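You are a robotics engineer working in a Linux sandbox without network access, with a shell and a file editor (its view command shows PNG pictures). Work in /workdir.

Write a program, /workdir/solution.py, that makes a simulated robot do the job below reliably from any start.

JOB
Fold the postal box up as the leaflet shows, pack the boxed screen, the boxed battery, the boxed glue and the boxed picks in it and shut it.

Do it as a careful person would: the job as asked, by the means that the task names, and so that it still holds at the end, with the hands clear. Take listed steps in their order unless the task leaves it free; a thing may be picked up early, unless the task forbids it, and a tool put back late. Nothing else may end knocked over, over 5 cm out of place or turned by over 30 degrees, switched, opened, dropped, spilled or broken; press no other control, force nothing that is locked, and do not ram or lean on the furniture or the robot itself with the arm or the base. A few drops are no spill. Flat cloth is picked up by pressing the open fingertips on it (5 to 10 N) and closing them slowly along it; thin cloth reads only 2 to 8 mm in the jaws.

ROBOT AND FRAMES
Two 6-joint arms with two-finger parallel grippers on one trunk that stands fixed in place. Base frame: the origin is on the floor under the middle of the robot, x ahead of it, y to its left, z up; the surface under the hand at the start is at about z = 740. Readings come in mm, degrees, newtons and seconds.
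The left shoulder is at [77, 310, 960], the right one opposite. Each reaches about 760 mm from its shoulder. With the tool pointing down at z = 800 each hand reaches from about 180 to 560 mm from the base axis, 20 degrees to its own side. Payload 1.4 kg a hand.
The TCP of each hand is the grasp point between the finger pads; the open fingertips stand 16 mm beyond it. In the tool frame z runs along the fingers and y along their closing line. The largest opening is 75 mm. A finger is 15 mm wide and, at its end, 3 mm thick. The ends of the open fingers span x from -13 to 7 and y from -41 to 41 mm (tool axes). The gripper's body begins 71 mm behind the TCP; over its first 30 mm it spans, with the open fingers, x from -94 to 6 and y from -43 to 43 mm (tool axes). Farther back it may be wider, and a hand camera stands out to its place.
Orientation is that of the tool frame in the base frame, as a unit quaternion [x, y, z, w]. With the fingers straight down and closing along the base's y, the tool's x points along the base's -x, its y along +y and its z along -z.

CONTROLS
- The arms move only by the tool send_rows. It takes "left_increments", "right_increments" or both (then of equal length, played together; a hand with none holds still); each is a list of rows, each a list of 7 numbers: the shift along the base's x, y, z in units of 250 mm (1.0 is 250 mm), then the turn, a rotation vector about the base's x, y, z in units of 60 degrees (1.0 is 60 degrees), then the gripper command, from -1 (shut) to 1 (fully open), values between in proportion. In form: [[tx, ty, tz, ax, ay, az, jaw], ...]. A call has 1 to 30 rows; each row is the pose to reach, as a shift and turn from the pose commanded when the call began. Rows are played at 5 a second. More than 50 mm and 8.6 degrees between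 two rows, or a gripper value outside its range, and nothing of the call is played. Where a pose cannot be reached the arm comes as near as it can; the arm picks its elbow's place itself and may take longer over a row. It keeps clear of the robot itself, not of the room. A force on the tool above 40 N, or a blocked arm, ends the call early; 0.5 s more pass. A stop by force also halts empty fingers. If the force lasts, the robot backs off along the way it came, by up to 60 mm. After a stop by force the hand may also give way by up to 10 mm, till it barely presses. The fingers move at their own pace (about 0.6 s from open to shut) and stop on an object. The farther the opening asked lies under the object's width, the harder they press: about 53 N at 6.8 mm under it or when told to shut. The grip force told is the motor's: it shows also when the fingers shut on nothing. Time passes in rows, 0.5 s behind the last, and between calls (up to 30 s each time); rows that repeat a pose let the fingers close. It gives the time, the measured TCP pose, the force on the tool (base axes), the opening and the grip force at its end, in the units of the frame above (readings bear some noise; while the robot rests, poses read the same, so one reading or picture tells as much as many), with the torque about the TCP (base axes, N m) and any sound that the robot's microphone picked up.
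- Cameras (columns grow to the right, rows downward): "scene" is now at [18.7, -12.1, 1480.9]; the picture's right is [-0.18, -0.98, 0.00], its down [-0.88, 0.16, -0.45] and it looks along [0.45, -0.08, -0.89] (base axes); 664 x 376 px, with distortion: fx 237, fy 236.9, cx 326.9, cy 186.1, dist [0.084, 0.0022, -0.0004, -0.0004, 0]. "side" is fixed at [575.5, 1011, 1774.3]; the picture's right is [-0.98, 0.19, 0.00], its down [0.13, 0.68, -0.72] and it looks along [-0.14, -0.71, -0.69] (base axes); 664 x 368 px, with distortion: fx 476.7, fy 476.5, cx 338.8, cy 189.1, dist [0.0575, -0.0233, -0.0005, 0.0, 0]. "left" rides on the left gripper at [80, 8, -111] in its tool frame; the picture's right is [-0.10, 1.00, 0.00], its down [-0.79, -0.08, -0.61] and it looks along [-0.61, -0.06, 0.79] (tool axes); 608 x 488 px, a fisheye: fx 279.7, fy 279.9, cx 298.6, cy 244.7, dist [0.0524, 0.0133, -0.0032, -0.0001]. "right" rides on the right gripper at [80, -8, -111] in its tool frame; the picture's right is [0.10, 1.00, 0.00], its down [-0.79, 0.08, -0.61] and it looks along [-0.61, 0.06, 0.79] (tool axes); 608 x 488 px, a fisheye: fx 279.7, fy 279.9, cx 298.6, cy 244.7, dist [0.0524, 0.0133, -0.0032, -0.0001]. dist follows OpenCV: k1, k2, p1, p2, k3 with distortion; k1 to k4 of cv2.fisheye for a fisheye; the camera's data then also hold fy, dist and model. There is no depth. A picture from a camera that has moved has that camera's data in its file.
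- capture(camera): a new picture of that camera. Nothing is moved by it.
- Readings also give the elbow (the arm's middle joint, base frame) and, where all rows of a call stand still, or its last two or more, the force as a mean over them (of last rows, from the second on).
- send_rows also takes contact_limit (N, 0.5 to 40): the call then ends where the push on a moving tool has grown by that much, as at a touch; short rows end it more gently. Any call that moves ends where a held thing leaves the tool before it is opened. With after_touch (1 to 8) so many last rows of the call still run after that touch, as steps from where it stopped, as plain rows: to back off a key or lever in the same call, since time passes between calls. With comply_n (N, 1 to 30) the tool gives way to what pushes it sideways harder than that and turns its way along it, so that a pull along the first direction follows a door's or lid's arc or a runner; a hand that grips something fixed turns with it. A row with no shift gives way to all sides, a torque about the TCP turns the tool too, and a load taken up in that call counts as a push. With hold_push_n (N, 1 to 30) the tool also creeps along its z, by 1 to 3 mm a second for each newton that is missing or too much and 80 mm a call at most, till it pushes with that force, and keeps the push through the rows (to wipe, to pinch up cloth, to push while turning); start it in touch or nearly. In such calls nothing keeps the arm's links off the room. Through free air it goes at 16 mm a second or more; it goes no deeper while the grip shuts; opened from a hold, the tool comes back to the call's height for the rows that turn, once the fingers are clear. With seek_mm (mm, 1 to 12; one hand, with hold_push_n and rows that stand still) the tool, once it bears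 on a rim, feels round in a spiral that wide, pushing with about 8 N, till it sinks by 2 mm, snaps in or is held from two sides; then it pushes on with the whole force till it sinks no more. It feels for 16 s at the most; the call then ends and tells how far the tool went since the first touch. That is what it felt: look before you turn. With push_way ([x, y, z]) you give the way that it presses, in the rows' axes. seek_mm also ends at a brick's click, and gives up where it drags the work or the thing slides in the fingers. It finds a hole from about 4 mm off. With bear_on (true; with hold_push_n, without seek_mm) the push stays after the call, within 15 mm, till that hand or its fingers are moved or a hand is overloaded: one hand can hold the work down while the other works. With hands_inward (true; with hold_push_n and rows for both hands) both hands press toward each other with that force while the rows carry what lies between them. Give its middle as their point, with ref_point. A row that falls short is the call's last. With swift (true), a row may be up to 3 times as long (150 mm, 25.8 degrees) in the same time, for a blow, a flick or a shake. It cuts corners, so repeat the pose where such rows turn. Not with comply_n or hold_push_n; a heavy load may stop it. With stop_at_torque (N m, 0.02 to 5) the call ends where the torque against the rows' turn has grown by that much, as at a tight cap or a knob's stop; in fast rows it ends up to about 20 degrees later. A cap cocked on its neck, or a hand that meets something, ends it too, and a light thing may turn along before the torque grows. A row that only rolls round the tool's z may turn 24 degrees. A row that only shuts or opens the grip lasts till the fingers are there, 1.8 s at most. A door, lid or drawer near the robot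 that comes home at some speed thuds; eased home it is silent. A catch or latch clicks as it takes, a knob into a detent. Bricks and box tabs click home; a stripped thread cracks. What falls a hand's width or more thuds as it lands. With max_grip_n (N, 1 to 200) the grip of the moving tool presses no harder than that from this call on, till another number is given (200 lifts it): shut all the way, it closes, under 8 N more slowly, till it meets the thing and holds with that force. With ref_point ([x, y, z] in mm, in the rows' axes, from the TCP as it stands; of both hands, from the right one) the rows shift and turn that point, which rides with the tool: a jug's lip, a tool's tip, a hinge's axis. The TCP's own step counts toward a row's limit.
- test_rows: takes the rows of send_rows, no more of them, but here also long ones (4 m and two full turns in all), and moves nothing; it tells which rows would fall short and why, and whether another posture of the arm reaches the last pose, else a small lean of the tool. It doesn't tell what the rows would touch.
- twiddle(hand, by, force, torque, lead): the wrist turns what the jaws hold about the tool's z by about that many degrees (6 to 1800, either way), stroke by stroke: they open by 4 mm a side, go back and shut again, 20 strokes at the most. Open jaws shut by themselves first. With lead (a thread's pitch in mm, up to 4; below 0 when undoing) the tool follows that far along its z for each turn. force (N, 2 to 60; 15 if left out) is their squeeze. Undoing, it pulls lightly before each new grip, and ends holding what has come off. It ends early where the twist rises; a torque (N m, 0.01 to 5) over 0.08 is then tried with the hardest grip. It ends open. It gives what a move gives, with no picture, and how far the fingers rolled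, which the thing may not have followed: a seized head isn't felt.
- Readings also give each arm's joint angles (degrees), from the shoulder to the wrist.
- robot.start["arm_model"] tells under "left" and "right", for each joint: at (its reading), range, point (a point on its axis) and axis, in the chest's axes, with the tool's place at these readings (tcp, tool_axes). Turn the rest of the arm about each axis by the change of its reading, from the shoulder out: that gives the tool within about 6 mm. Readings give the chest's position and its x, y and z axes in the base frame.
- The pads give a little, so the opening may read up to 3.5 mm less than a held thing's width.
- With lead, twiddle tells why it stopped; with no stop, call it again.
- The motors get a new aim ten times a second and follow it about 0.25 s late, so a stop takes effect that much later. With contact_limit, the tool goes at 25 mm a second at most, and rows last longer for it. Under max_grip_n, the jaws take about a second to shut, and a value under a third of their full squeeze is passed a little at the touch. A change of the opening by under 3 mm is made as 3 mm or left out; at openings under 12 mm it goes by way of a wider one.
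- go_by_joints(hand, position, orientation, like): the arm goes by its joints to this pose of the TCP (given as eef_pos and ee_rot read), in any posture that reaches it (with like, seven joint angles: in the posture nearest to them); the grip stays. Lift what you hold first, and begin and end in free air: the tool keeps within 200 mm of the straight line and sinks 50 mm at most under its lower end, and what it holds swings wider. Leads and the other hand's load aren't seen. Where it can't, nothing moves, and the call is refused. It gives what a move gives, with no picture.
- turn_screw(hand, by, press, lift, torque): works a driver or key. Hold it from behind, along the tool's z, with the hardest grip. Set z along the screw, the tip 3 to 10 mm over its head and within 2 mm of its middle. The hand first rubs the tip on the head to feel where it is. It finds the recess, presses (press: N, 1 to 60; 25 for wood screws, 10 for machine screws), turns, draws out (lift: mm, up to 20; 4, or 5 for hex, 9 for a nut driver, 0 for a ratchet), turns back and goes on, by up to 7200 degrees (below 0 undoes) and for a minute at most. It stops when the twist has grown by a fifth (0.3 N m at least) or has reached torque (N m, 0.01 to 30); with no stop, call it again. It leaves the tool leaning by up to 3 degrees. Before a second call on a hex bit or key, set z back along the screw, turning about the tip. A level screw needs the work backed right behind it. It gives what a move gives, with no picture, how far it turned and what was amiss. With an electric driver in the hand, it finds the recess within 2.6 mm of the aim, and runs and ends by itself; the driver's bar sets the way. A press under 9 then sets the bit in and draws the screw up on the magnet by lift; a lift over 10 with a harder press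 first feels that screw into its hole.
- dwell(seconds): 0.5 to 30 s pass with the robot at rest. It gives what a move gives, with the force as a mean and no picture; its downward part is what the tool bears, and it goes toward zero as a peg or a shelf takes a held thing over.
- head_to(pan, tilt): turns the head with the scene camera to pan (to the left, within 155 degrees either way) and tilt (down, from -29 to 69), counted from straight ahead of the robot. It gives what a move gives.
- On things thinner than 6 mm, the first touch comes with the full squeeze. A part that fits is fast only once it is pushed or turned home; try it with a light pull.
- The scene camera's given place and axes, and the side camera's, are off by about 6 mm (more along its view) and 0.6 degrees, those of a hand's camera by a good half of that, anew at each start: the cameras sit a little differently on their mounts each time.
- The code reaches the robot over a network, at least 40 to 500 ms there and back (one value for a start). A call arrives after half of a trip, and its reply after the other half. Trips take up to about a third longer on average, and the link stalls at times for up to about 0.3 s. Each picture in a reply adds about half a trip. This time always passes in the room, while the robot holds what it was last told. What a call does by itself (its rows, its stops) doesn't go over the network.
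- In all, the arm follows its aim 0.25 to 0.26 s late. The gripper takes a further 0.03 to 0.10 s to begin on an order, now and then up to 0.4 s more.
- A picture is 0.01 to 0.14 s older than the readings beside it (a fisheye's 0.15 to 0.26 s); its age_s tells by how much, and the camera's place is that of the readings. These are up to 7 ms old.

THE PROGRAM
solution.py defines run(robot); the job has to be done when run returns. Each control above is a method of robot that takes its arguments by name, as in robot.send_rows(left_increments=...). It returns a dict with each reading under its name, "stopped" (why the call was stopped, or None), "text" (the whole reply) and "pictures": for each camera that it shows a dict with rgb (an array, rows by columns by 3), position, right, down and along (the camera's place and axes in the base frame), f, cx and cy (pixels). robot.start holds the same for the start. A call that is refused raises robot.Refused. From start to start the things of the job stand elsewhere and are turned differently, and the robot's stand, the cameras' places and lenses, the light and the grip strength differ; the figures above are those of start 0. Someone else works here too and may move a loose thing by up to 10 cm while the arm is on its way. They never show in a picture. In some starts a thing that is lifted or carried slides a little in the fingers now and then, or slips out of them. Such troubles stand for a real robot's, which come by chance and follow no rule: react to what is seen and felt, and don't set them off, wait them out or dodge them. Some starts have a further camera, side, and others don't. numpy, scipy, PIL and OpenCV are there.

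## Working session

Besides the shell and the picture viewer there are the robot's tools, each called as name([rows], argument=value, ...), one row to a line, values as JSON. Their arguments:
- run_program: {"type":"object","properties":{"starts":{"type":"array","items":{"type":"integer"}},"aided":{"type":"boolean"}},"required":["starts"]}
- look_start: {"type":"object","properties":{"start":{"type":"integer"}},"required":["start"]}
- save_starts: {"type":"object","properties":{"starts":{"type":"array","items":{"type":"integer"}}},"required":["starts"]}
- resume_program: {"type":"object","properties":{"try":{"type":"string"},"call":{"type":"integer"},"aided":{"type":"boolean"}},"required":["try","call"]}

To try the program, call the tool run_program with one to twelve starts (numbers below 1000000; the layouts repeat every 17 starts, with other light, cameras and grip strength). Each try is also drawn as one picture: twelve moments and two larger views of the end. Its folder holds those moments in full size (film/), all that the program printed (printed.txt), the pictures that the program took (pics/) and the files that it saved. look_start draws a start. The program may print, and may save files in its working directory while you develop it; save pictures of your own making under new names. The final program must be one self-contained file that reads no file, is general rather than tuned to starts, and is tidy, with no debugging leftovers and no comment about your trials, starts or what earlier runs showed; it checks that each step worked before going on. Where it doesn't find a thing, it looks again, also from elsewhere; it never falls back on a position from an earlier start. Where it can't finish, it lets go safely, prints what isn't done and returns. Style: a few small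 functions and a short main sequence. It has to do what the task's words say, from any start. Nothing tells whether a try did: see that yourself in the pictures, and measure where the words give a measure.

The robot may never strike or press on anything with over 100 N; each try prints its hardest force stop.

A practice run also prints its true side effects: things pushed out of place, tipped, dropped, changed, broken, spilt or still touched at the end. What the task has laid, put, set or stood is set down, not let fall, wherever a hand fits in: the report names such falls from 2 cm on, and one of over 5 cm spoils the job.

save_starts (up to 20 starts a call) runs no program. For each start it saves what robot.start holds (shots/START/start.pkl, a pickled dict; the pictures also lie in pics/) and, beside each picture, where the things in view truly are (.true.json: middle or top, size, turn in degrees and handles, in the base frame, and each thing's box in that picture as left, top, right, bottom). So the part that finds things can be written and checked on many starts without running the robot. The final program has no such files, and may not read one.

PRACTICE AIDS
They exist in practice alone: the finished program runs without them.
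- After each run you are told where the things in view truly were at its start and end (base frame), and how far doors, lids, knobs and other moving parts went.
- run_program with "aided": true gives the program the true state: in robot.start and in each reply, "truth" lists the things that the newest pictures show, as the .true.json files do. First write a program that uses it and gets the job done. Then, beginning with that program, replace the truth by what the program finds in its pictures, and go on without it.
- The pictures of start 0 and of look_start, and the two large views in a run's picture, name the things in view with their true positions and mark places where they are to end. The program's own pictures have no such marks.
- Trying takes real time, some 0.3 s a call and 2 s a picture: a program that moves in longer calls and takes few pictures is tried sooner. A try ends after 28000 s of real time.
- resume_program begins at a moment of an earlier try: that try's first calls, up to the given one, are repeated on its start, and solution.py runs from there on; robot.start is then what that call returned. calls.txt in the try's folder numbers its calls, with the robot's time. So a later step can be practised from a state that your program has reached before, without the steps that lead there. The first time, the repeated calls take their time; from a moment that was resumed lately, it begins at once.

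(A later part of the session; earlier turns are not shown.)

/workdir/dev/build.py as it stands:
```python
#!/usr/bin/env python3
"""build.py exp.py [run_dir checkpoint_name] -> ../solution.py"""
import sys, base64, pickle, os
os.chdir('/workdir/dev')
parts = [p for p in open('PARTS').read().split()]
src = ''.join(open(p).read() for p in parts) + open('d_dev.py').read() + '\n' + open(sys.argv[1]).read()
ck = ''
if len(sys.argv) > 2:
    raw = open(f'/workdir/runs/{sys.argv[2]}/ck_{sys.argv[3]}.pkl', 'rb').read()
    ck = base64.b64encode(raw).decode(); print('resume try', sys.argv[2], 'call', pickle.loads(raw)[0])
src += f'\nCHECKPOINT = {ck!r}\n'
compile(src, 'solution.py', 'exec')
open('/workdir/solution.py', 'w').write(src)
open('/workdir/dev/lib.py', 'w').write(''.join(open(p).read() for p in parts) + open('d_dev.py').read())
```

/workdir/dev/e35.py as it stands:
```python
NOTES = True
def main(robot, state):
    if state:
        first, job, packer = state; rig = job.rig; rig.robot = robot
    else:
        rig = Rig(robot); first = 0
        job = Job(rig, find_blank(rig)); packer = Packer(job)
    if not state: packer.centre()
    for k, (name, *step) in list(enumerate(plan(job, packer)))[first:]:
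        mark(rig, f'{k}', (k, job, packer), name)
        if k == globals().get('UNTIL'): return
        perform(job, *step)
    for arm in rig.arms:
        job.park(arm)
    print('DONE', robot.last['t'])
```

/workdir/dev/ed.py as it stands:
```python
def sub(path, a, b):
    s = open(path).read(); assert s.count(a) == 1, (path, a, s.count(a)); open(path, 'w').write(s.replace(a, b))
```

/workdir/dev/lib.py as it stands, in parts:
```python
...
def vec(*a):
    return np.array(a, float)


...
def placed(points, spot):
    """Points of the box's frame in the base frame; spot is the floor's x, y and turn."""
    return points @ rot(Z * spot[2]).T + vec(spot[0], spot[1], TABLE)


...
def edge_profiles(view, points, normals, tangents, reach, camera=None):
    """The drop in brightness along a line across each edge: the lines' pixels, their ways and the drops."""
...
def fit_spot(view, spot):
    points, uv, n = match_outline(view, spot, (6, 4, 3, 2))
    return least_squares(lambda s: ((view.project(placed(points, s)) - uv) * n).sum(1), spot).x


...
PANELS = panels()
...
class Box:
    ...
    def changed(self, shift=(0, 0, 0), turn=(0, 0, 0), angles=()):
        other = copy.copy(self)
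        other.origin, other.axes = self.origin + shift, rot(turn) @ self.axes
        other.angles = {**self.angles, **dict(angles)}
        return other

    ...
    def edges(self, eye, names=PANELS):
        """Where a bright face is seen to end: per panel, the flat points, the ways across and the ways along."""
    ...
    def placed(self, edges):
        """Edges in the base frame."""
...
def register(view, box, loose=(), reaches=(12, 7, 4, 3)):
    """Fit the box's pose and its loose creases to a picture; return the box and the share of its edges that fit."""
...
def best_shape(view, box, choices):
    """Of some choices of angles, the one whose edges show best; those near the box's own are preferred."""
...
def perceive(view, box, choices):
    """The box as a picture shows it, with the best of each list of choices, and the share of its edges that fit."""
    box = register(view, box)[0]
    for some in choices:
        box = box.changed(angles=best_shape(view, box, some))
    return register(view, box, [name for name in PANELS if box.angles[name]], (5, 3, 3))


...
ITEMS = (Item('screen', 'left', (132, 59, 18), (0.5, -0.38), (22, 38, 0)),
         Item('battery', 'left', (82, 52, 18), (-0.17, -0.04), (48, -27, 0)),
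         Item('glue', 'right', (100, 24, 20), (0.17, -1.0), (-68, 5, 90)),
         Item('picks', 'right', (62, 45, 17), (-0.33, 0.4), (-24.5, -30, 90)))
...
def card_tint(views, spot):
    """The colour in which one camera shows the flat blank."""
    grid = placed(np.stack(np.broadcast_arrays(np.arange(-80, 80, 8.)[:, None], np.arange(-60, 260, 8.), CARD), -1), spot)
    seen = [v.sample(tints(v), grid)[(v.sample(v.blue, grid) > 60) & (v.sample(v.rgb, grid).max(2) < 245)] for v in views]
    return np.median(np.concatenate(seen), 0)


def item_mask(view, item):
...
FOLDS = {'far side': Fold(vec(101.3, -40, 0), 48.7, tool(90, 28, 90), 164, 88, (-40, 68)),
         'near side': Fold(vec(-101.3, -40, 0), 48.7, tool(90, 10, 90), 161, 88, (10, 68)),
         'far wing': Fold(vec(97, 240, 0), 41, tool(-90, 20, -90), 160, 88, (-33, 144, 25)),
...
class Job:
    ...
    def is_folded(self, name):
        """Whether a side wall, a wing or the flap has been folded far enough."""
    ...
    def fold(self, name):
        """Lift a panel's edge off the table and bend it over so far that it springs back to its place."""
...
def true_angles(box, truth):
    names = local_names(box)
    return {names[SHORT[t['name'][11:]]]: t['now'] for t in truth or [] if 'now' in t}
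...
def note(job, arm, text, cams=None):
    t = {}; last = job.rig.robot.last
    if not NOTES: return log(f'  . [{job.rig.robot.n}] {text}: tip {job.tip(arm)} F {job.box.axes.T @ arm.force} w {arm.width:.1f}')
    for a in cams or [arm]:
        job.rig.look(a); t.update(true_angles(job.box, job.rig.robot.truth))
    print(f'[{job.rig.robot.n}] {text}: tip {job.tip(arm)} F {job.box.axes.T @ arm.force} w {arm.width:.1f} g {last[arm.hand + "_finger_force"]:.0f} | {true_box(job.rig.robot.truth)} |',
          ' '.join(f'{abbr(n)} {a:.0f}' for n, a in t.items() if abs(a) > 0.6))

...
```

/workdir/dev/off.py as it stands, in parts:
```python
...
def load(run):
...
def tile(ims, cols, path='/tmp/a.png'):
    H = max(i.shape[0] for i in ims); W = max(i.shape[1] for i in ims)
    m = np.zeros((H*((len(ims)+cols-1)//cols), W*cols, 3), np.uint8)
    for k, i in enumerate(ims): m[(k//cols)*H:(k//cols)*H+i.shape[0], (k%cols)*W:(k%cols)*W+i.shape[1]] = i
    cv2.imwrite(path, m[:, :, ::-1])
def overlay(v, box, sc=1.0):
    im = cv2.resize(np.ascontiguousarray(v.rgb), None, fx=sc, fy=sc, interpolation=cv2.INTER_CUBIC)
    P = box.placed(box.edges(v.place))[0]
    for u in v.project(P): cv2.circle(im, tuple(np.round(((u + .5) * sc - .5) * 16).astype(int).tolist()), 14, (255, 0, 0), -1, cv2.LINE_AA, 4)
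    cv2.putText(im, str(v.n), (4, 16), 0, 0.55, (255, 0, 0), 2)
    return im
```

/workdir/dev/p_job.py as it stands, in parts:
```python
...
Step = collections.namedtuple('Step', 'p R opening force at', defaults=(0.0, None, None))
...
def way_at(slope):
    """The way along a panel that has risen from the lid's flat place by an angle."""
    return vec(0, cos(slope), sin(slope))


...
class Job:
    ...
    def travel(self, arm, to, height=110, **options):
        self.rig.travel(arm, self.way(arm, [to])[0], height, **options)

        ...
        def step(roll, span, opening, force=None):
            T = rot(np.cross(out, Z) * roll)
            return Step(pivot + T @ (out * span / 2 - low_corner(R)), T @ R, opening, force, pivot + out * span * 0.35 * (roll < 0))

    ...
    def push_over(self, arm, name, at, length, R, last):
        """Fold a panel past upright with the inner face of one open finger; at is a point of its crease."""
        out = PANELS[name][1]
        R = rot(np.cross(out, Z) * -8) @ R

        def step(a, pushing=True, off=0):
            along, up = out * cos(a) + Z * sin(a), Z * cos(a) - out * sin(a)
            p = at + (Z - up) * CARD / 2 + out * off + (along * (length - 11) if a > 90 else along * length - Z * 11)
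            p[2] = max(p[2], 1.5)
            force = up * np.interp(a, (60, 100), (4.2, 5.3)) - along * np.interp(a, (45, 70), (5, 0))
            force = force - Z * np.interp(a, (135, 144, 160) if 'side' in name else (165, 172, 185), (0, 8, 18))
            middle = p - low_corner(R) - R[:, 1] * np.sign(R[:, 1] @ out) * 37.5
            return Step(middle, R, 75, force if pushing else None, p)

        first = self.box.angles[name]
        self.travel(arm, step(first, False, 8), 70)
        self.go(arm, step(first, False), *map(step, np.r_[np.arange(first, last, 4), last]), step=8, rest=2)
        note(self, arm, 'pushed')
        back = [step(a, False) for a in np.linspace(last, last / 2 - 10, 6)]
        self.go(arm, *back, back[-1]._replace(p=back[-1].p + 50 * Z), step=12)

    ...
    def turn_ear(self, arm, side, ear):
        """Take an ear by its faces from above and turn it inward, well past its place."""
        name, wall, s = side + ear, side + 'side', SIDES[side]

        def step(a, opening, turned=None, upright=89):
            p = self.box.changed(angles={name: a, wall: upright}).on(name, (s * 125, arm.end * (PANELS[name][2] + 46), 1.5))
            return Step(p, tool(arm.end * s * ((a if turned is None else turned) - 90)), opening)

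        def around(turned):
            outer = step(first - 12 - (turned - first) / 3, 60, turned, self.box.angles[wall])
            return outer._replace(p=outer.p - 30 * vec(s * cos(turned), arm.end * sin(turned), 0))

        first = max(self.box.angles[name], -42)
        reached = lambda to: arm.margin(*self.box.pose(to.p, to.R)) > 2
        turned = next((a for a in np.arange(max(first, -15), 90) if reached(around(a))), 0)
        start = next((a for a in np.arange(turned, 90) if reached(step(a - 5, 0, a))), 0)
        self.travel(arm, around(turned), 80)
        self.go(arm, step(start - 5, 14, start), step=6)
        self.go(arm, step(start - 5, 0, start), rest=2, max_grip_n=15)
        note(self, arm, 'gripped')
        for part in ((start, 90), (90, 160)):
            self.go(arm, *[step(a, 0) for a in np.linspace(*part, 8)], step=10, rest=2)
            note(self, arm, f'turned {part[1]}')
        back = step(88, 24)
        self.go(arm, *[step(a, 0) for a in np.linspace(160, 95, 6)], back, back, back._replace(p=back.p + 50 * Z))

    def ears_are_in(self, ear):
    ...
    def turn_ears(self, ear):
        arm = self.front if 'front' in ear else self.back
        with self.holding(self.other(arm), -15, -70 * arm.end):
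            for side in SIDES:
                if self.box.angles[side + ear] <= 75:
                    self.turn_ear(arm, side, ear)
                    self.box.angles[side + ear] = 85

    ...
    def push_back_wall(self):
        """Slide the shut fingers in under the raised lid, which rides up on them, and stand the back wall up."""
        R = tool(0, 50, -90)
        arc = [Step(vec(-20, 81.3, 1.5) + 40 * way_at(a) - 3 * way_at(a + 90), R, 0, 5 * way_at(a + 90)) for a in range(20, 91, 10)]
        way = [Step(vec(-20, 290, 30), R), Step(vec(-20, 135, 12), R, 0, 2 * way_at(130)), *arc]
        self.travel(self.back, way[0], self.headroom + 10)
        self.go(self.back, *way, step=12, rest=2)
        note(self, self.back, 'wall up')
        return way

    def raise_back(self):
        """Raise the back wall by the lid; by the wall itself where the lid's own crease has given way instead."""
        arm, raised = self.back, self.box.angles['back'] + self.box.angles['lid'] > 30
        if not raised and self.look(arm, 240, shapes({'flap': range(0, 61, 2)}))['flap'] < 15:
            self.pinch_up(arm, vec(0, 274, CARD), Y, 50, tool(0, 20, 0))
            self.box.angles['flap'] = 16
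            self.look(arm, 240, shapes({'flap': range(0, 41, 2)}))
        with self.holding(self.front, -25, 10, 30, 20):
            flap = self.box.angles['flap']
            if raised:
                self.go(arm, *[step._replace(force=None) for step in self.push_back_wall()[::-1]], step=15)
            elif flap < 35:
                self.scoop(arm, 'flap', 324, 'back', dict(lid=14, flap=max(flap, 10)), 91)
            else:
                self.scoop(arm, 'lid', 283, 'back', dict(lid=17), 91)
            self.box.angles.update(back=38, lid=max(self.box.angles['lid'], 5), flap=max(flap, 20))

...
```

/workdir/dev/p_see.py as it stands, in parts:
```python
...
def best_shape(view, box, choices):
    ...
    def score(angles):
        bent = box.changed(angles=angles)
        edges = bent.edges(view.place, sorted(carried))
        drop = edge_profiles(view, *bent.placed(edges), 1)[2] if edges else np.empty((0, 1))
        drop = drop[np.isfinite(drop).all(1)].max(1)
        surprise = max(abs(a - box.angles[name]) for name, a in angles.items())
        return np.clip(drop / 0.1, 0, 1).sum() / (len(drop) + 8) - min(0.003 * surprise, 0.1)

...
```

```bash
cd /workdir/dev && for s in 25 32; do echo "-- $s"; W=220 ./lg 064_start$s | head -60; done; echo; W=220 ./lg 064_start26 | sed -n '/== 3/,/== 4/p'
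```

```text
-- 25
064_start25
search 0.92138773 [ 375.5   -0.1 -156. ]
moved [-0.   0.1 -0. ]
[40] scan screen miss 4.8 [299.5 285.6 740.   52.7] | [303.0, 285.0, 749.0] 51.0 t0
[40] scan battery miss 1.5 [624.9 221.7 740.  172.5] | [633.0, 222.0, 749.0] -9.0 t0
[46] scan screen miss 7.1 [310.3 293.5 740.   55.2] | [303.0, 285.0, 749.0] 51.0 t0
[50] scan screen miss 3.4 [300.4 284.9 740.   55.7] | [303.0, 285.0, 749.0] 51.0 t0
[54] scan glue miss 0.7 [ 437.  -383.7  740.   174.5] | [445.0, -384.0, 750.0] -5.0 t0
[54] scan picks miss 1.3 [ 556.4 -392.8  740.   103.7] | [565.0, -393.0, 748.0] -79.0 t0
  File "solution.py", line 1695, in main
    if not state: packer.centre()
                  ~~~~~~~~~~~~~^^
  File "solution.py", line 1435, in centre
    moved |= self.make_room(swept(np.linspace(spot, spot + off, 5)))
             ~~~~~~~~~~~~~~^^^^^^^^^^^^^^^^^^^^^^^^^^^^^^^^^^^^^^^^^
  File "solution.py", line 1414, in make_room
    self.scan([item for item in ITEMS if item not in self.spots])
  File "solution.py", line 1326, in scan
    raise Halt(f'the boxed {wanted[0].name} is not to be found')
<run_path>.Halt: the boxed screen is not to be found
-- 32
064_start32
search 0.9572449 [455.3 -11.3  16. ]
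moved [-0.  0. -0.]
[40] scan screen miss 0.9 [457.7 524.6 740.   50. ] | [448.0, 527.0, 749.0] 51.0 t0
[40] scan battery miss 2.3 [608.3 361.5 740.   64.1] | [600.0, 364.0, 749.0] 63.0 t0
[42] scan glue miss 0.8 [ 406.2 -445.3  740.   148.4] | [408.0, -443.0, 750.0] -31.0 t0
[42] scan picks miss 1.0 [ 564.  -249.   740.   166.2] | [564.0, -243.0, 748.0] -13.0 t0
[44] close picks miss 0.4 [ 564.7 -247.6  740.   165.7] | [564.0, -243.0, 748.0] -13.0 t0
[47] grip picks w 44.0 err [ 0.1 -0.1  0.9] lean 12.0
[50] put picks w 44.0 err [-2.5 -0.3  0. ] [-0.1 -0.2 -0.3]
[52] close picks miss 0.5 [ 328.7 -358.9  740.   180.4] | [330.0, -358.0, 748.0] 0.0 t0
centre from [458.2  -8.8  14.8] off [-65.2 -19.2 -14.8] shifts [-76.7 -20.7   2.7 -10.4]
[57] slide right way [-86.2  -7.1] lag [2.8 0.9 0.6] F [ 6.5 -0.8 11.1] left way [1.5 0.4] lag [-0.3 -0.8  1. ] F [-1.7  0.7  9.6]
[61] look r [407.1 -20. ] 3.1 q0.23 | 434,-15,742 11 t0 | 
   [62] TIGHT hands 231 platform 172 joints 2
[64] look S [437.7 -18.3] 10.2 q1.00 | 434,-15,742 11 t0 | 
[66] look r [437.4 -17.5] 9.9 q0.94 | 434,-15,742 11 t0 | 
centre from [437.4 -17.5   9.9] off [-44.4 -10.5  -9.9] shifts [-52.1 -11.1   1.3  -6.5]
[71] slide right way [-61.4  -1.8] lag [ 0.9 -0.7  1.2] F [ 7.   0.1 12.1] left way [0.9 1.1] lag [ 0.4 -2.2  1.1] F [ 0.1 -0.2 10.3]
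[75] look r [401.1 -21. ] 1.9 q0.23 | 425,-18,742 9 t0 | 
   [76] TIGHT hands 231 platform 172 joints 2
[78] look S [428.1 -21.7] 8.0 q0.99 | 425,-18,742 9 t0 | 
[80] look r [427.8 -20.7] 7.9 q0.93 | 425,-18,742 9 t0 | 
centre from [427.8 -20.7   7.9] off [-34.8  -7.3  -7.9] shifts [-40.9  -7.7   1.6  -4.8]
[85] slide right way [-51.3  -0. ] lag [ 1.1 -0.9  0.8] F [ 6.6 -1.4 10.8] left way [1.6 1.2] lag [ 0.3 -2.2  0.9] F [-1.4 -0.6  9.1]
[89] look r [417.8 -23.4] 6.0 q0.95 | 416,-21,742 7 t0 | 
centre from [417.8 -23.4   6. ] off [-24.8  -4.6  -6. ] shifts [-29.5  -4.8   3.1  -3.1]
[94] slide right way [-41.1   1.5] lag [ 1.4 -0.4  0.8] F [ 6.9 -0.2 13.2] left way [4.1 1.4] lag [-3.  -2.8  0.9] F [-4.2  0.1  8.8]
[95] slide right way [-41.1   1.5] lag [ 0.6 -1.1  0.7] F [ 5.7 -0.3 11.8] left way [4.1 1.4] lag [-2.9 -2.5  0.7] F [-2.5  0.7 10.1]
[99] look r [406.9 -25.6] 2.7 q0.96 | 405,-24,742 3 t0 | 
centre from [406.9 -25.6   2.7] off [-13.9  -2.4  -2.7] shifts [-16.1  -2.4  -1.2  -2.1]
[104] slide right way [-28.8   0.5] lag [ 0.3 -0.9  1.3] F [ 7.2 -0.4 11.6] left way [-2.1  0.1] lag [-0.4 -1.1  0.9] F [ 3.4  1.9 13.8]
[108] look r [404.9 -25.8] 2.4 q0.95 | 403,-24,742 3 t0 | 
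centre from [404.9 -25.8   2.4] off [-11.9  -2.2  -2.4] shifts [-13.7  -2.3  -0.9  -2. ]
[113] slide right way [-28.2   0.1] lag [ 2.  -0.   0.6] F [ 5.7  0.2 10.4] left way [-1.9 -0.5] lag [-1.  -1.2  0.8] F [ 3.9  2.9 14.3]
[117] look r [402.7 -26.3] 1.9 q0.94 | 400,-25,742 3 t0 | 
centre from [402.7 -26.3   1.9] off [-9.7 -1.7 -1.9] shifts [-11.2  -1.7  -0.9  -1.5]
[122] slide right way [-27.5   0.5] lag [ 1.8 -0.5  0.7] F [ 6.4 -0.9 11.4] left way [-2.1 -0.2] lag [-0.1 -0.6  0.9] F [ 3.8  1.6 13.3]
[126] look r [399.3 -27.2] 1.4 q0.94 | 397,-25,742 2 t0 | 
  File "solution.py", line 1695, in main
    if not state: packer.centre()
                  ~~~~~~~~~~~~~^^
  File "solution.py", line 1450, in centre
    raise Halt('the postal box cannot be slid within reach')
<run_path>.Halt: the postal box cannot be slid within reach

[161] == 3 turn the back ears in
[164] look l [397.7 -25.8] -2.2 q0.83 | 394,-25,742 -1 t0 | NBE 71/-40 FBE -32/-32
  . [170] gripped: tip [116.7 120.7  24. ] F [-1.2  0.2 -0.6] w 2.7
  . [171] turned 90: tip [57.2 76.9 24.5] F [ 1.8 -0.7 -1.6] w 2.7
  . [172] turned 160: tip [84.  36.2 24.3] F [ 0.5  0.4 -0.6] w 3.0
  . [176] gripped: tip [-60.   97.   25.6] F [ 0.5  0.6 -0.2] w 0.0
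  . [177] turned 90: tip [-55.1  77.3  26.6] F [-1.   1.4  1.4] w 0.0
  . [178] turned 160: tip [-86.9  34.7  24.1] F [ 0.2 -1.9 -0.2] w 0.0
[184] look l [397.1 -25.6] -2.1 q0.83 | 393,-24,742 -1 t0 | NBE 78/-40 FBE 83/84
[184] == 4 raise the front wall
```

```bash
cd /workdir/dev && cat > t8.py <<'E'
from off import *
rig, V = load('064_start26')
ims=[]
for v in V:
    if v.n in (164,184):
        b = v.prior
        box, share = perceive(v, b, v.choices)
        ims.append(overlay(v, box, 1.3))
        t = box.changed(angles=true_angles(box, v.truth))
        ims.append(overlay(v, t, 1.3))
        box = register(v, b)[0]
        for a in (-48,-44,-40,-36,-30,60,70,74,78,84):
            bent = box.changed(angles={'near back ear': a}); e = bent.edges(v.place, ['near back ear'])
            d = edge_profiles(v, *bent.placed(e), 1)[2]; n=len(d); d = d[np.isfinite(d).all(1)].max(1)
            print(v.n, a, n, len(d), np.clip(d/0.1,0,1).sum().round(1), (np.clip(d/0.1,0,1).sum()/(len(d)+8)).round(2))
        print(box.angles['near side'], true_angles(box, v.truth))
tile(ims,2)
E
./py t8.py
```

```text
164 -48 27 0 0.0 0.0
164 -44 27 0 0.0 0.0
164 -40 27 0 0.0 0.0
164 -36 27 0 0.0 0.0
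164 -30 27 1 0.0 0.0
164 60 11 10 0.2 0.01
164 70 11 9 1.6 0.09
164 74 11 10 1.8 0.1
164 78 11 10 1.4 0.08
164 84 11 10 0.6 0.03
89.12836885223663 {'near side': 90.1, 'far side': 83.7, 'back': 0.0, 'inner': -0.0, 'near back ear': -40.2, 'far back ear': -31.9, 'far front ear': 83.3, 'near front ear': 84.1, 'top': -0.0, 'front': 0.0}
184 -48 27 0 0.0 0.0
184 -44 27 0 0.0 0.0
184 -40 27 0 0.0 0.0
184 -36 27 0 0.0 0.0
184 -30 27 0 0.0 0.0
184 60 11 10 0.7 0.04
184 70 11 9 1.5 0.09
184 74 11 10 1.5 0.08
184 78 11 10 1.4 0.08
184 84 11 10 0.5 0.03
89.59927114058834 {'far back ear': 83.6, 'near side': 90.1, 'back': -0.0, 'far side': 84.0, 'inner': -0.0, 'near back ear': -40.2, 'far front ear': 83.3, 'near front ear': 84.1, 'top': -0.0, 'front': 0.3}
```

View /tmp/a.png

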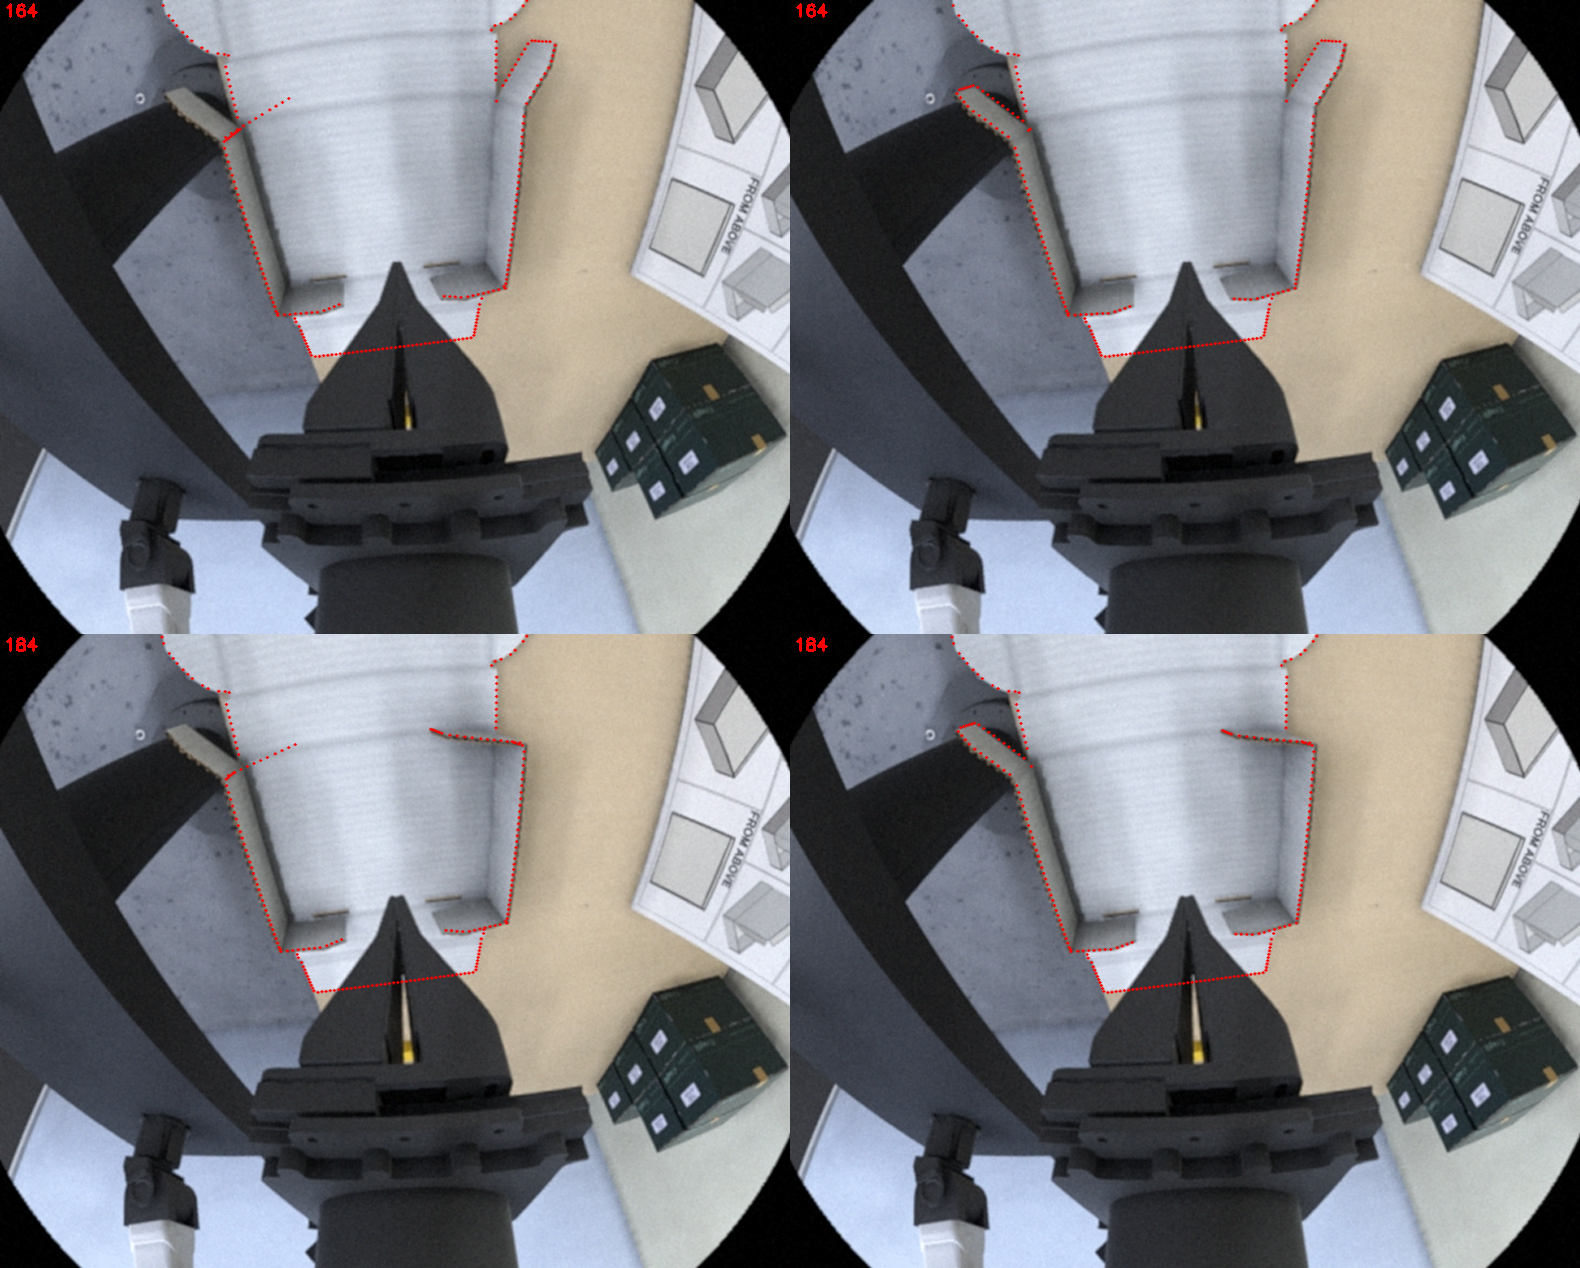

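```bash
cd /workdir/dev && cat > t9.py <<'E'
from off import *
import glob, os
out = collections.defaultdict(list)
for run in sorted(glob.glob('/workdir/runs/064_*')):
    run = os.path.basename(run)
    rig, V = load(run)
    for v in V:
        if not v.choices: continue
        box = register(v, v.prior)[0]
        for some in v.choices:
            a = best_shape(v, box, some)
            carried = set(some[0])
            for name in PANELS:
                if PANELS[name][0] in carried: carried.add(name)
            box = box.changed(angles=a); e = box.edges(v.place, sorted(carried))
            d = edge_profiles(v, *box.placed(e), 1)[2]; d = d[np.isfinite(d).all(1)].max(1)
            s = np.clip(d/0.1,0,1).sum()/(len(d)+8)
            k = list(a)[0]
            out[(tuple(a), a[k] > 50)].append(round(s, 2))
for k in sorted(out): print(k, len(out[k]), sorted(map(float,out[k]))[:8], np.median(out[k]))
E
time ./py t9.py
```

```text
(('back', 'lid'), False) 57 [0.4099999964237213, 0.41999998688697815, 0.5299999713897705, 0.5400000214576721, 0.550000011920929, 0.5799999833106995, 0.6499999761581421, 0.6499999761581421] 0.82
(('back', 'lid', 'flap'), True) 4 [0.75, 0.7599999904632568, 0.7599999904632568, 0.7799999713897705] 0.76
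(('far back ear',), False) 10 [0.5600000023841858, 0.5899999737739563, 0.6200000047683716, 0.6200000047683716, 0.6299999952316284, 0.6499999761581421, 0.699999988079071, 0.699999988079071] 0.64
(('far back ear',), True) 10 [0.27000001072883606, 0.33000001311302185, 0.3799999952316284, 0.4300000071525574, 0.4300000071525574, 0.4300000071525574, 0.4300000071525574, 0.4300000071525574] 0.43
(('far front ear',), False) 10 [0.5400000214576721, 0.5699999928474426, 0.5899999737739563, 0.6000000238418579, 0.6000000238418579, 0.6100000143051147, 0.6200000047683716, 0.6299999952316284] 0.605
(('far front ear',), True) 10 [0.10999999940395355, 0.27000001072883606, 0.3799999952316284, 0.4300000071525574, 0.4300000071525574, 0.44999998807907104, 0.4699999988079071, 0.5799999833106995] 0.44
(('far side', 'far front ear', 'far back ear'), False) 20 [0.8700000047683716, 0.8700000047683716, 0.8799999952316284, 0.8799999952316284, 0.8799999952316284, 0.8799999952316284, 0.8799999952316284, 0.8799999952316284] 0.89
(('far side', 'far front ear', 'far back ear'), True) 12 [0.7699999809265137, 0.7799999713897705, 0.7900000214576721, 0.7900000214576721, 0.800000011920929, 0.800000011920929, 0.8100000023841858, 0.8199999928474426] 0.805
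(('far wing',), False) 16 [0.800000011920929, 0.800000011920929, 0.800000011920929, 0.800000011920929, 0.800000011920929, 0.800000011920929, 0.800000011920929, 0.800000011920929] 0.8
(('far wing',), True) 9 [0.7699999809265137, 0.7699999809265137, 0.7699999809265137, 0.7799999713897705, 0.7799999713897705, 0.7799999713897705, 0.7799999713897705, 0.7900000214576721] 0.78
(('flap',), False) 46 [0.7400000095367432, 0.75, 0.75, 0.75, 0.7599999904632568, 0.7699999809265137, 0.7799999713897705, 0.7900000214576721] 0.84
(('front', 'top', 'inner'), False) 32 [0.5099999904632568, 0.5099999904632568, 0.550000011920929, 0.5600000023841858, 0.6399999856948853, 0.6499999761581421, 0.6800000071525574, 0.7200000286102295] 0.79
(('front', 'top', 'inner'), True) 10 [0.8199999928474426, 0.8199999928474426, 0.8199999928474426, 0.8199999928474426, 0.8299999833106995, 0.8299999833106995, 0.8299999833106995, 0.8299999833106995] 0.83
(('lid',), False) 1 [0.4699999988079071] 0.47
(('lid',), True) 3 [0.36000001430511475, 0.41999998688697815, 0.44999998807907104] 0.42
(('near back ear',), False) 9 [0.5, 0.5099999904632568, 0.5299999713897705, 0.5400000214576721, 0.550000011920929, 0.5600000023841858, 0.5600000023841858, 0.5799999833106995] 0.55
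(('near back ear',), True) 11 [0.07999999821186066, 0.10999999940395355, 0.4300000071525574, 0.4699999988079071, 0.4699999988079071, 0.5, 0.5, 0.5] 0.5
(('near front ear',), False) 10 [0.33000001311302185, 0.41999998688697815, 0.46000000834465027, 0.4699999988079071, 0.47999998927116394, 0.5, 0.5, 0.5099999904632568] 0.49
(('near front ear',), True) 10 [0.4300000071525574, 0.4300000071525574, 0.4300000071525574, 0.4300000071525574, 0.5199999809265137, 0.5299999713897705, 0.5299999713897705, 0.5600000023841858] 0.525
(('near side', 'near front ear', 'near back ear'), False) 21 [0.7099999785423279, 0.800000011920929, 0.8199999928474426, 0.8299999833106995, 0.8299999833106995, 0.8399999737739563, 0.8399999737739563, 0.8399999737739563] 0.84
(('near side', 'near front ear', 'near back ear'), True) 12 [0.6100000143051147, 0.6399999856948853, 0.6399999856948853, 0.6800000071525574, 0.6800000071525574, 0.699999988079071, 0.7099999785423279, 0.7300000190734863] 0.705
(('near wing',), False) 20 [0.4699999988079071, 0.6000000238418579, 0.6000000238418579, 0.6800000071525574, 0.699999988079071, 0.7099999785423279, 0.7099999785423279, 0.75] 0.79
(('near wing',), True) 24 [0.36000001430511475, 0.6399999856948853, 0.6399999856948853, 0.6399999856948853, 0.6399999856948853, 0.6499999761581421, 0.6600000262260437, 0.6600000262260437] 0.67
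(('top', 'inner'), False) 10 [0.800000011920929, 0.8399999737739563, 0.8600000143051147, 0.8700000047683716, 0.8700000047683716, 0.8700000047683716, 0.8700000047683716, 0.8700000047683716] 0.87
real	5m42.214s
user	5m36.059s
sys	0m0.353s
```

```bash
cd /workdir/dev && cat > t10.py <<'E'
from off import *
rig, V = load('064_start25')
spot = vec(375.5, 0, -156)
L=[v for v in V if v.arm is rig.left]
sp = fit_spot(V[0], spot)
rig.left.white = card_tint(L[:8], sp); print(rig.left.white)
ims=[]
for v in L[8:]:
    m = item_mask(v, ITEMS[0]) > 0.5
    im = v.rgb.copy(); cs = cv2.findContours(m.astype(np.uint8), cv2.RETR_LIST, cv2.CHAIN_APPROX_NONE)[0]
    cv2.drawContours(im, cs, -1, (0,255,0), 1); cv2.putText(im, str(v.n), (4,16), 0, .55, (255,0,0), 2); ims.append(im)
tile(ims[:6],3)
E
./py t10.py
```

```text
[ 0. -0.]
```

View /tmp/a.png

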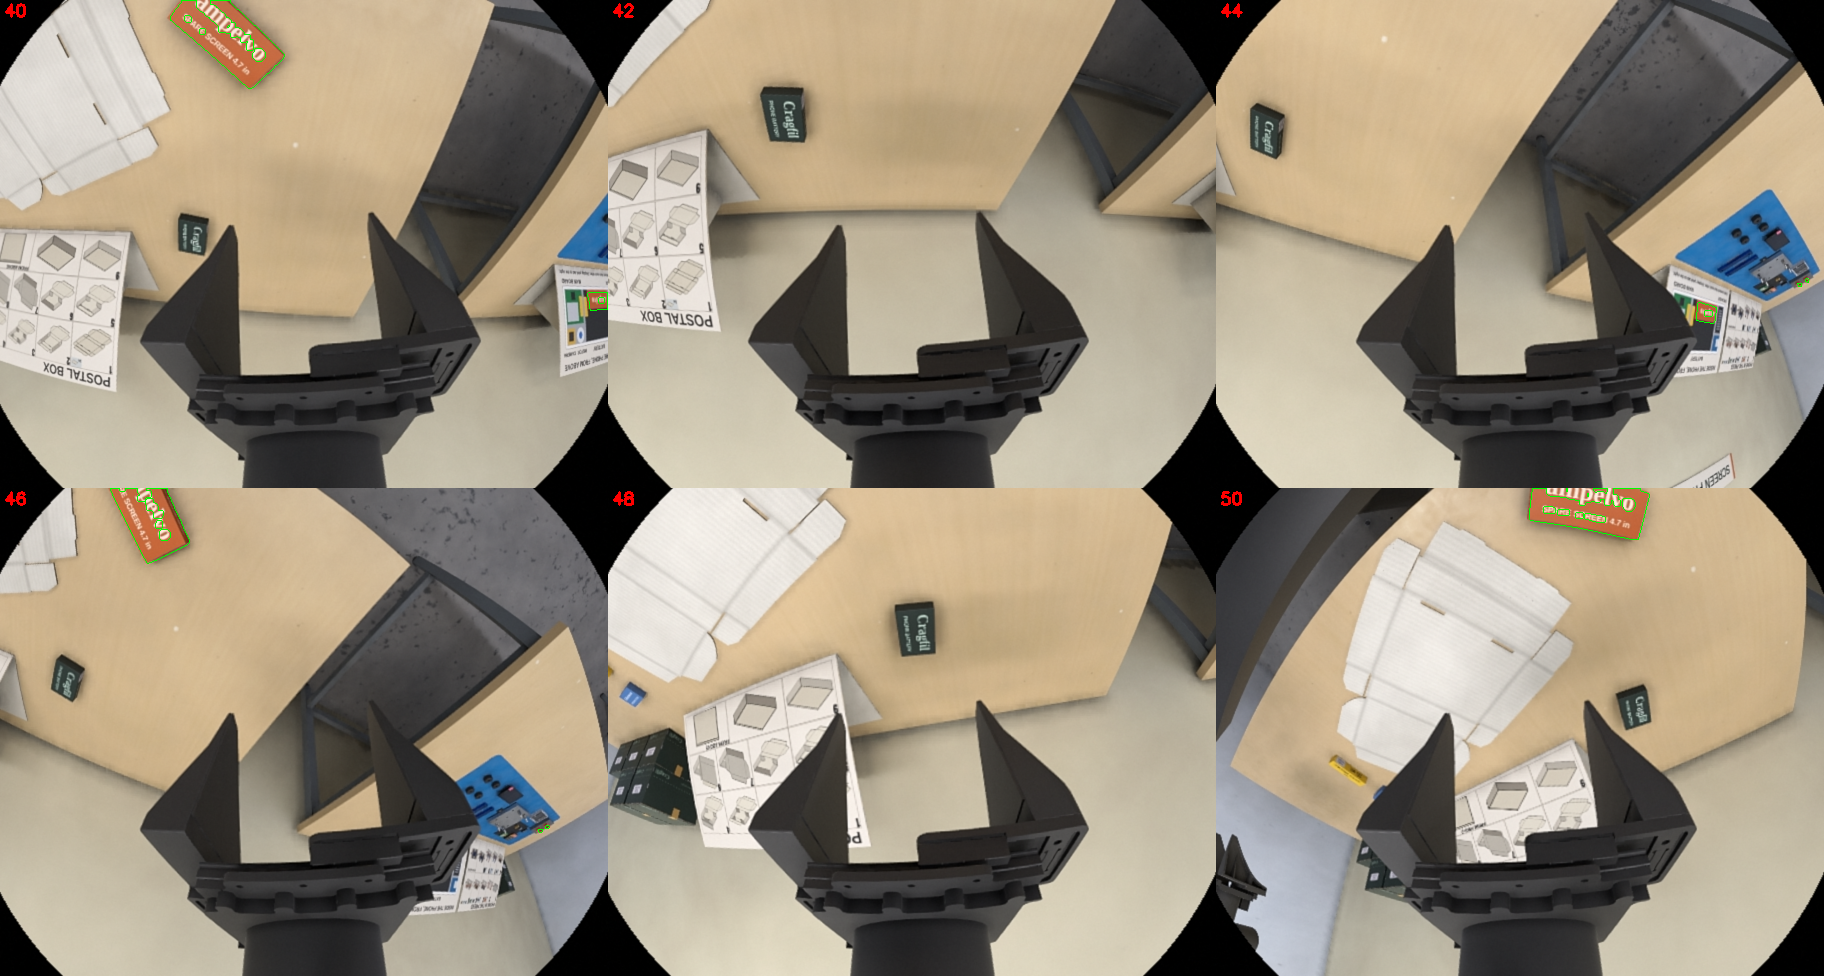

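```bash
cd /workdir/dev && mkdir -p old/c9 && cp p_*.py old/c9/ && cat ed.py && cat > t11.py <<'E'
from ed import sub
sub('p_see.py', "- min(0.003 * surprise, 0.1)", "- min(0.003 * surprise, 0.1) - 0.1 * (surprise > 95)")
sub('p_job.py', '''        """Take an ear by its faces from above and turn it inward, well past its place."""''',
 '''        """Take an ear by its faces from above and turn it inward, well past its place; return whether it was in the jaws."""''')
sub('p_job.py', '''        note(self, arm, 'gripped')
        for part in ((start, 90), (90, 160)):''', '''        note(self, arm, 'gripped')
        held = arm.width > 0.8
        for part in ((start, 90), (90, 163)):''')
sub('p_job.py', '''np.linspace(160, 95, 6)], back, back, back._replace(p=back.p + 50 * Z))
''', '''np.linspace(163, 95, 6)], back, back, back._replace(p=back.p + 50 * Z))
        return held
''')
sub('p_job.py', '''                    self.turn_ear(arm, side, ear)
                    self.box.angles[side + ear] = 85''', '''                    self.box.angles[side + ear] = 85 if self.turn_ear(arm, side, ear) else -40''')
sub('p_job.py', "way = [Step(vec(-20, 290, 30), R), Step(vec(-20, 135, 12), R, 0, 2 * way_at(130)), *arc]",
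 "way = [Step(vec(-20, 335, 20), R), Step(vec(-20, 135, 12), R, 0, 2 * way_at(130)), *arc]")
sub('p_job.py', "self.box.angles['back'] + self.box.angles['lid'] > 30\n        if not", "self.box.angles['back'] + self.box.angles['lid'] > 11\n        if not")
sub('p_job.py', '''        self.travel(arm, step(first, False, 8), 70)
''', '''        self.travel(arm, step(first, False, 8), 70)
        note(self, arm, f'beside {step(first, False, 8).p}')
''')
E
./py t11.py; python3 build.py e35.py 064_start23 9; sed -i '1a UNTIL = 10' e35.py;  python3 build.py e35.py 064_start23 9
```

```text
def sub(path, a, b):
    s = open(path).read(); assert s.count(a) == 1, (path, a, s.count(a)); open(path, 'w').write(s.replace(a, b))
resume try 064_start23 call 298
resume try 064_start23 call 298
```

resume_program(try="064_start23", call=298, aided=true)

```text
start 23: the program ran to its end; ended at 929 s after 34 calls; force stops 0; side effects: none; picture: runs/065_start23/film.png
truly, at the start (base frame, mm): postal box middle [397.0, -106.0, 741.0], turned 23.0 degrees; boxed screen middle [341.0, 384.0, 749.0], turned -171.0 degrees; postal box inside top [396.0, -105.0, 743.0], turned 23.0 degrees; boxed battery middle [573.0, 420.0, 749.0], turned 26.0 degrees; boxed glue middle [325.0, -366.0, 750.0], turned 112.0 degrees; boxed picks middle [583.0, -312.0, 748.0], turned -54.0 degrees; postal box left side middle [281.0, -156.0, 741.0], turned to 0.0 degrees (shut 90.0, open 0.0); postal box left back ear middle [240.0, -60.0, 741.0], turned to 0.0 degrees (shut 90.0, open 0.0); postal box left front ear middle [324.0, -255.0, 741.0], turned to -0.0 degrees (shut 90.0, open 0.0); postal box back wall middle [355.0, -9.0, 741.0], turned to -0.0 degrees (shut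 90.0, open 0.0); postal box front wall middle [439.0, -203.0, 741.0], turned to -0.0 degrees (shut 90.0, open 0.0); postal box wall top middle [450.0, -228.0, 741.0], turned to -0.0 degrees (shut 90.0, open 0.0); postal box inner wall middle [460.0, -253.0, 741.0], turned to -0.0 degrees (shut 90.0, open 0.0); postal box left lid wing middle [207.0, 40.0, 741.0], turned to 0.0 degrees (shut 90.0, open 0.0); postal box lid middle [314.0, 83.0, 741.0], turned to -0.0 degrees (shut 90.0, open 0.0); postal box right side middle [512.0, -56.0, 741.0], turned to 0.0 degrees (shut 90.0, open 0.0)
truly, at the end (base frame, mm): postal box middle [399.0, -36.0, 741.0], turned 1.0 degrees; boxed screen middle [380.0, 445.0, 749.0], turned 89.0 degrees; postal box inside top [399.0, -34.0, 743.0], turned 1.0 degrees; boxed battery middle [573.0, 420.0, 749.0], turned 26.0 degrees; boxed glue middle [325.0, -366.0, 750.0], turned 112.0 degrees; boxed picks middle [583.0, -312.0, 748.0], turned -54.0 degrees; postal box lid middle [397.0, 170.0, 753.0], turned to 0.2 degrees (shut 90.0, open 0.0); postal box lid flap middle [396.0, 264.0, 770.0], turned to 22.2 degrees (shut 90.0, open 0.0); postal box left lid wing middle [298.0, 170.0, 772.0], turned to 84.1 degrees (shut 90.0, open 0.0); postal box right lid wing middle [495.0, 172.0, 772.0], turned to 84.7 degrees (shut 90.0, open 0.0); postal box back wall middle [398.0, 70.0, 744.0], turned to 5.3 degrees (shut 90.0, open 0.0); postal box left back ear middle [323.0, 45.0, 766.0], turned to 83.9 degrees (shut 90.0, open 0.0); postal box right back ear middle [473.0, 47.0, 766.0], turned to 82.4 degrees (shut 90.0, open 0.0); postal box wall top middle [400.0, -114.0, 790.0], turned to 90.4 degrees (shut 90.0, open 0.0); postal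 box front wall middle [400.0, -117.0, 766.0], turned to 89.4 degrees (shut 90.0, open 0.0); postal box inner wall middle [400.0, -110.0, 766.0], turned to 88.8 degrees (shut 90.0, open 0.0)
truly, parts that move: postal box left side turns from 90 (shut) to 0 (open) degrees: 0 at the start, 0 to 161.3 on the way, 89.2 at the end; postal box left back ear turns from 90 (shut) to 0 (open) degrees: 0 at the start, -78.2 to 158.9 on the way, 83.9 at the end; postal box left front ear turns from 90 (shut) to 0 (open) degrees: -0 at the start, -78.3 to 159.2 on the way, 89.6 at the end; postal box back wall turns from 90 (shut) to 0 (open) degrees: -0 at the start, -0.4 to 90 on the way, 5.3 at the end; postal box front wall turns from 90 (shut) to 0 (open) degrees: -0 at the start, -0.1 to 91.4 on the way, 89.4 at the end; postal box wall top turns from 90 (shut) to 0 (open) degrees: -0 at the start, -0 to 97.6 on the way, 90.4 at the end; postal box inner wall turns from 90 (shut) to 0 (open) degrees: -0 at the start, -0.1 to 110.9 on the way, 88.8 at the end; postal box left lid wing turns from 90 (shut) to 0 (open) degrees: 0 at the start, 0 to 158.8 on the way, 84.1 at the end
```

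```bash
cd /workdir/dev && W=230 ./lg; python3 vw.py . 3 0.8 - 314-335
```

```text
065_start23
[298] == 9 fold the near wing
[300] look l [391.6 -32.1] 0.2 q0.96 | 401,-37,741 -1 t0 | NW 0/0
[303] landed: tip [-123.1  238.8    1.1] F [ 3.1  0.1 24.8] w 58.2 g 0 | 401,-37,748 -1 t5 | flap 22 NBE 84 back 5 FW 85 top 90 front 89 NS 89 inner 89
[305] closed: tip [-123.8  238.7    0.9] F [-0.2  0.7 24.6] w 47.3 g 10 | 399,-36,748 0 t5 | flap 22 NBE 84 back 5 FW 85 top 90 front 89 NS 89 inner 89
[307] roll 19 w 47.3: tip [-117.4  238.1    9.7] F [ 0.8  0.4 27. ] w 45.9 g 10 | 399,-36,749 0 t5 | NW 24 flap 22 NBE 84 back 5 FW 85 top 90 front 89 NS 89 FBE 82
[310] landed: tip [-128.3  237.3    2.3] F [ 1.5  0.4 16.6] w 52.9 g 0 | 399,-36,749 0 t5 | NW 6 flap 22 NBE 84 back 5 FW 85 top 90 front 89 NS 89 inner 89
[312] closed: tip [-126.4  237.5    2.1] F [ 1.5 -0.  17.8] w 43.4 g 9 | 399,-36,749 0 t5 | NW 6 flap 22 NBE 84 back 5 FW 85 top 90 front 89 NS 89 inner 89
[314] roll 33 w 43.4: tip [-116.1  237.5   12.4] F [ 2.9  1.  29.4] w 40.0 g 7 | 399,-35,749 0 t5 | NW 44 flap 22 NBE 84 back 5 FW 85 top 90 FBE 82 front 89 NS 89
[318] look l [390.7 -30.8] 1.7 q0.99 | 399,-36,741 1 t0 | NW 17/18
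[323] beside [-107.8  234.4    8.8]: tip [-106.3  233.5   10.7] F [-0.2  0.   0.9] w 75.0 g 0 | 399,-35,749 1 t5 | NW 18 back 5 NBE 84 FBE 82 flap 22 NS 89 FW 85 FS 89 inner 89
[326] pushed: tip [-31.4 233.9  21.1] F [-1.7 -1.5  3.9] w 75.0 g 0 | 399,-35,749 1 t5 | back 5 NW 159 NBE 84 flap 22 FBE 82 FW 85 NS 89 FS 89 inner 89
[332] look l [388.9 -30.5] 1.3 q0.93 | 399,-36,741 1 t0 | NW 83/84
[332] == 10 fold the flap
5 (780, 1458, 3)
```

```bash
cd /workdir/dev && cat > e37.py <<'E'
NOTES = True
def main(robot, state):
    first, job, packer = state; rig = job.rig; rig.robot = robot
    job.fold('near wing')
    job.is_folded('near wing')
E
python3 build.py e37.py 065_start23 10
```

```text
resume try 065_start23 call 332
```

resume_program(try="065_start23", call=332, aided=true)

```text
start 23: the program ran to its end; ended at 969 s after 13 calls; force stops 0; side effects: none; picture: runs/066_start23/film.png
truly, at the start (base frame, mm): postal box middle [397.0, -106.0, 741.0], turned 23.0 degrees; boxed screen middle [341.0, 384.0, 749.0], turned -171.0 degrees; postal box inside top [396.0, -105.0, 743.0], turned 23.0 degrees; boxed battery middle [573.0, 420.0, 749.0], turned 26.0 degrees; boxed glue middle [325.0, -366.0, 750.0], turned 112.0 degrees; boxed picks middle [583.0, -312.0, 748.0], turned -54.0 degrees; postal box left side middle [281.0, -156.0, 741.0], turned to 0.0 degrees (shut 90.0, open 0.0); postal box left back ear middle [240.0, -60.0, 741.0], turned to 0.0 degrees (shut 90.0, open 0.0); postal box left front ear middle [324.0, -255.0, 741.0], turned to -0.0 degrees (shut 90.0, open 0.0); postal box back wall middle [355.0, -9.0, 741.0], turned to -0.0 degrees (shut 90.0, open 0.0); postal box front wall middle [439.0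, -203.0, 741.0], turned to -0.0 degrees (shut 90.0, open 0.0); postal box wall top middle [450.0, -228.0, 741.0], turned to -0.0 degrees (shut 90.0, open 0.0); postal box inner wall middle [460.0, -253.0, 741.0], turned to -0.0 degrees (shut 90.0, open 0.0); postal box left lid wing middle [207.0, 40.0, 741.0], turned to 0.0 degrees (shut 90.0, open 0.0); postal box lid middle [314.0, 83.0, 741.0], turned to -0.0 degrees (shut 90.0, open 0.0); postal box right side middle [512.0, -56.0, 741.0], turned to 0.0 degrees (shut 90.0, open 0.0)
truly, at the end (base frame, mm): postal box middle [399.0, -36.0, 741.0], turned 1.0 degrees; boxed screen middle [380.0, 445.0, 749.0], turned 89.0 degrees; postal box inside top [399.0, -34.0, 743.0], turned 1.0 degrees; boxed battery middle [573.0, 420.0, 749.0], turned 26.0 degrees; boxed glue middle [325.0, -366.0, 750.0], turned 112.0 degrees; boxed picks middle [583.0, -312.0, 748.0], turned -54.0 degrees; postal box lid middle [397.0, 170.0, 754.0], turned to 0.3 degrees (shut 90.0, open 0.0); postal box lid flap middle [396.0, 263.0, 771.0], turned to 22.2 degrees (shut 90.0, open 0.0); postal box right lid wing middle [495.0, 172.0, 773.0], turned to 84.7 degrees (shut 90.0, open 0.0); postal box left lid wing middle [292.0, 170.0, 771.0], turned to 65.9 degrees (shut 90.0, open 0.0); postal box back wall middle [398.0, 70.0, 744.0], turned to 5.6 degrees (shut 90.0, open 0.0); postal box left back ear middle [323.0, 45.0, 766.0], turned to 83.9 degrees (shut 90.0, open 0.0); postal box right back ear middle [473.0, 47.0, 766.0], turned to 82.4 degrees (shut 90.0, open 0.0); postal box wall top middle [400.0, -114.0, 790.0], turned to 90.4 degrees (shut 90.0, open 0.0); postal box front wall middle [400.0, -117.0, 766.0], turned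 to 89.4 degrees (shut 90.0, open 0.0); postal box inner wall middle [400.0, -110.0, 766.0], turned to 88.8 degrees (shut 90.0, open 0.0)
truly, parts that move: postal box left side turns from 90 (shut) to 0 (open) degrees: 0 at the start, 0 to 89.2 on the way, 89.2 at the end; postal box left back ear turns from 90 (shut) to 0 (open) degrees: 0 at the start, 0 to 84 on the way, 83.9 at the end; postal box left front ear turns from 90 (shut) to 0 (open) degrees: -0 at the start, -0 to -0 on the way, -0 at the end; postal box back wall turns from 90 (shut) to 0 (open) degrees: -0 at the start, -0 to 5.6 on the way, 5.6 at the end; postal box front wall turns from 90 (shut) to 0 (open) degrees: -0 at the start, -0 to 89.4 on the way, 89.4 at the end; postal box wall top turns from 90 (shut) to 0 (open) degrees: -0 at the start, -0 to 90.4 on the way, 90.4 at the end; postal box inner wall turns from 90 (shut) to 0 (open) degrees: -0 at the start, -0 to 88.8 on the way, 88.8 at the end; postal box left lid wing turns from 90 (shut) to 0 (open) degrees: 0 at the start, 0 to 158.8 on the way, 65.9 at the end
```

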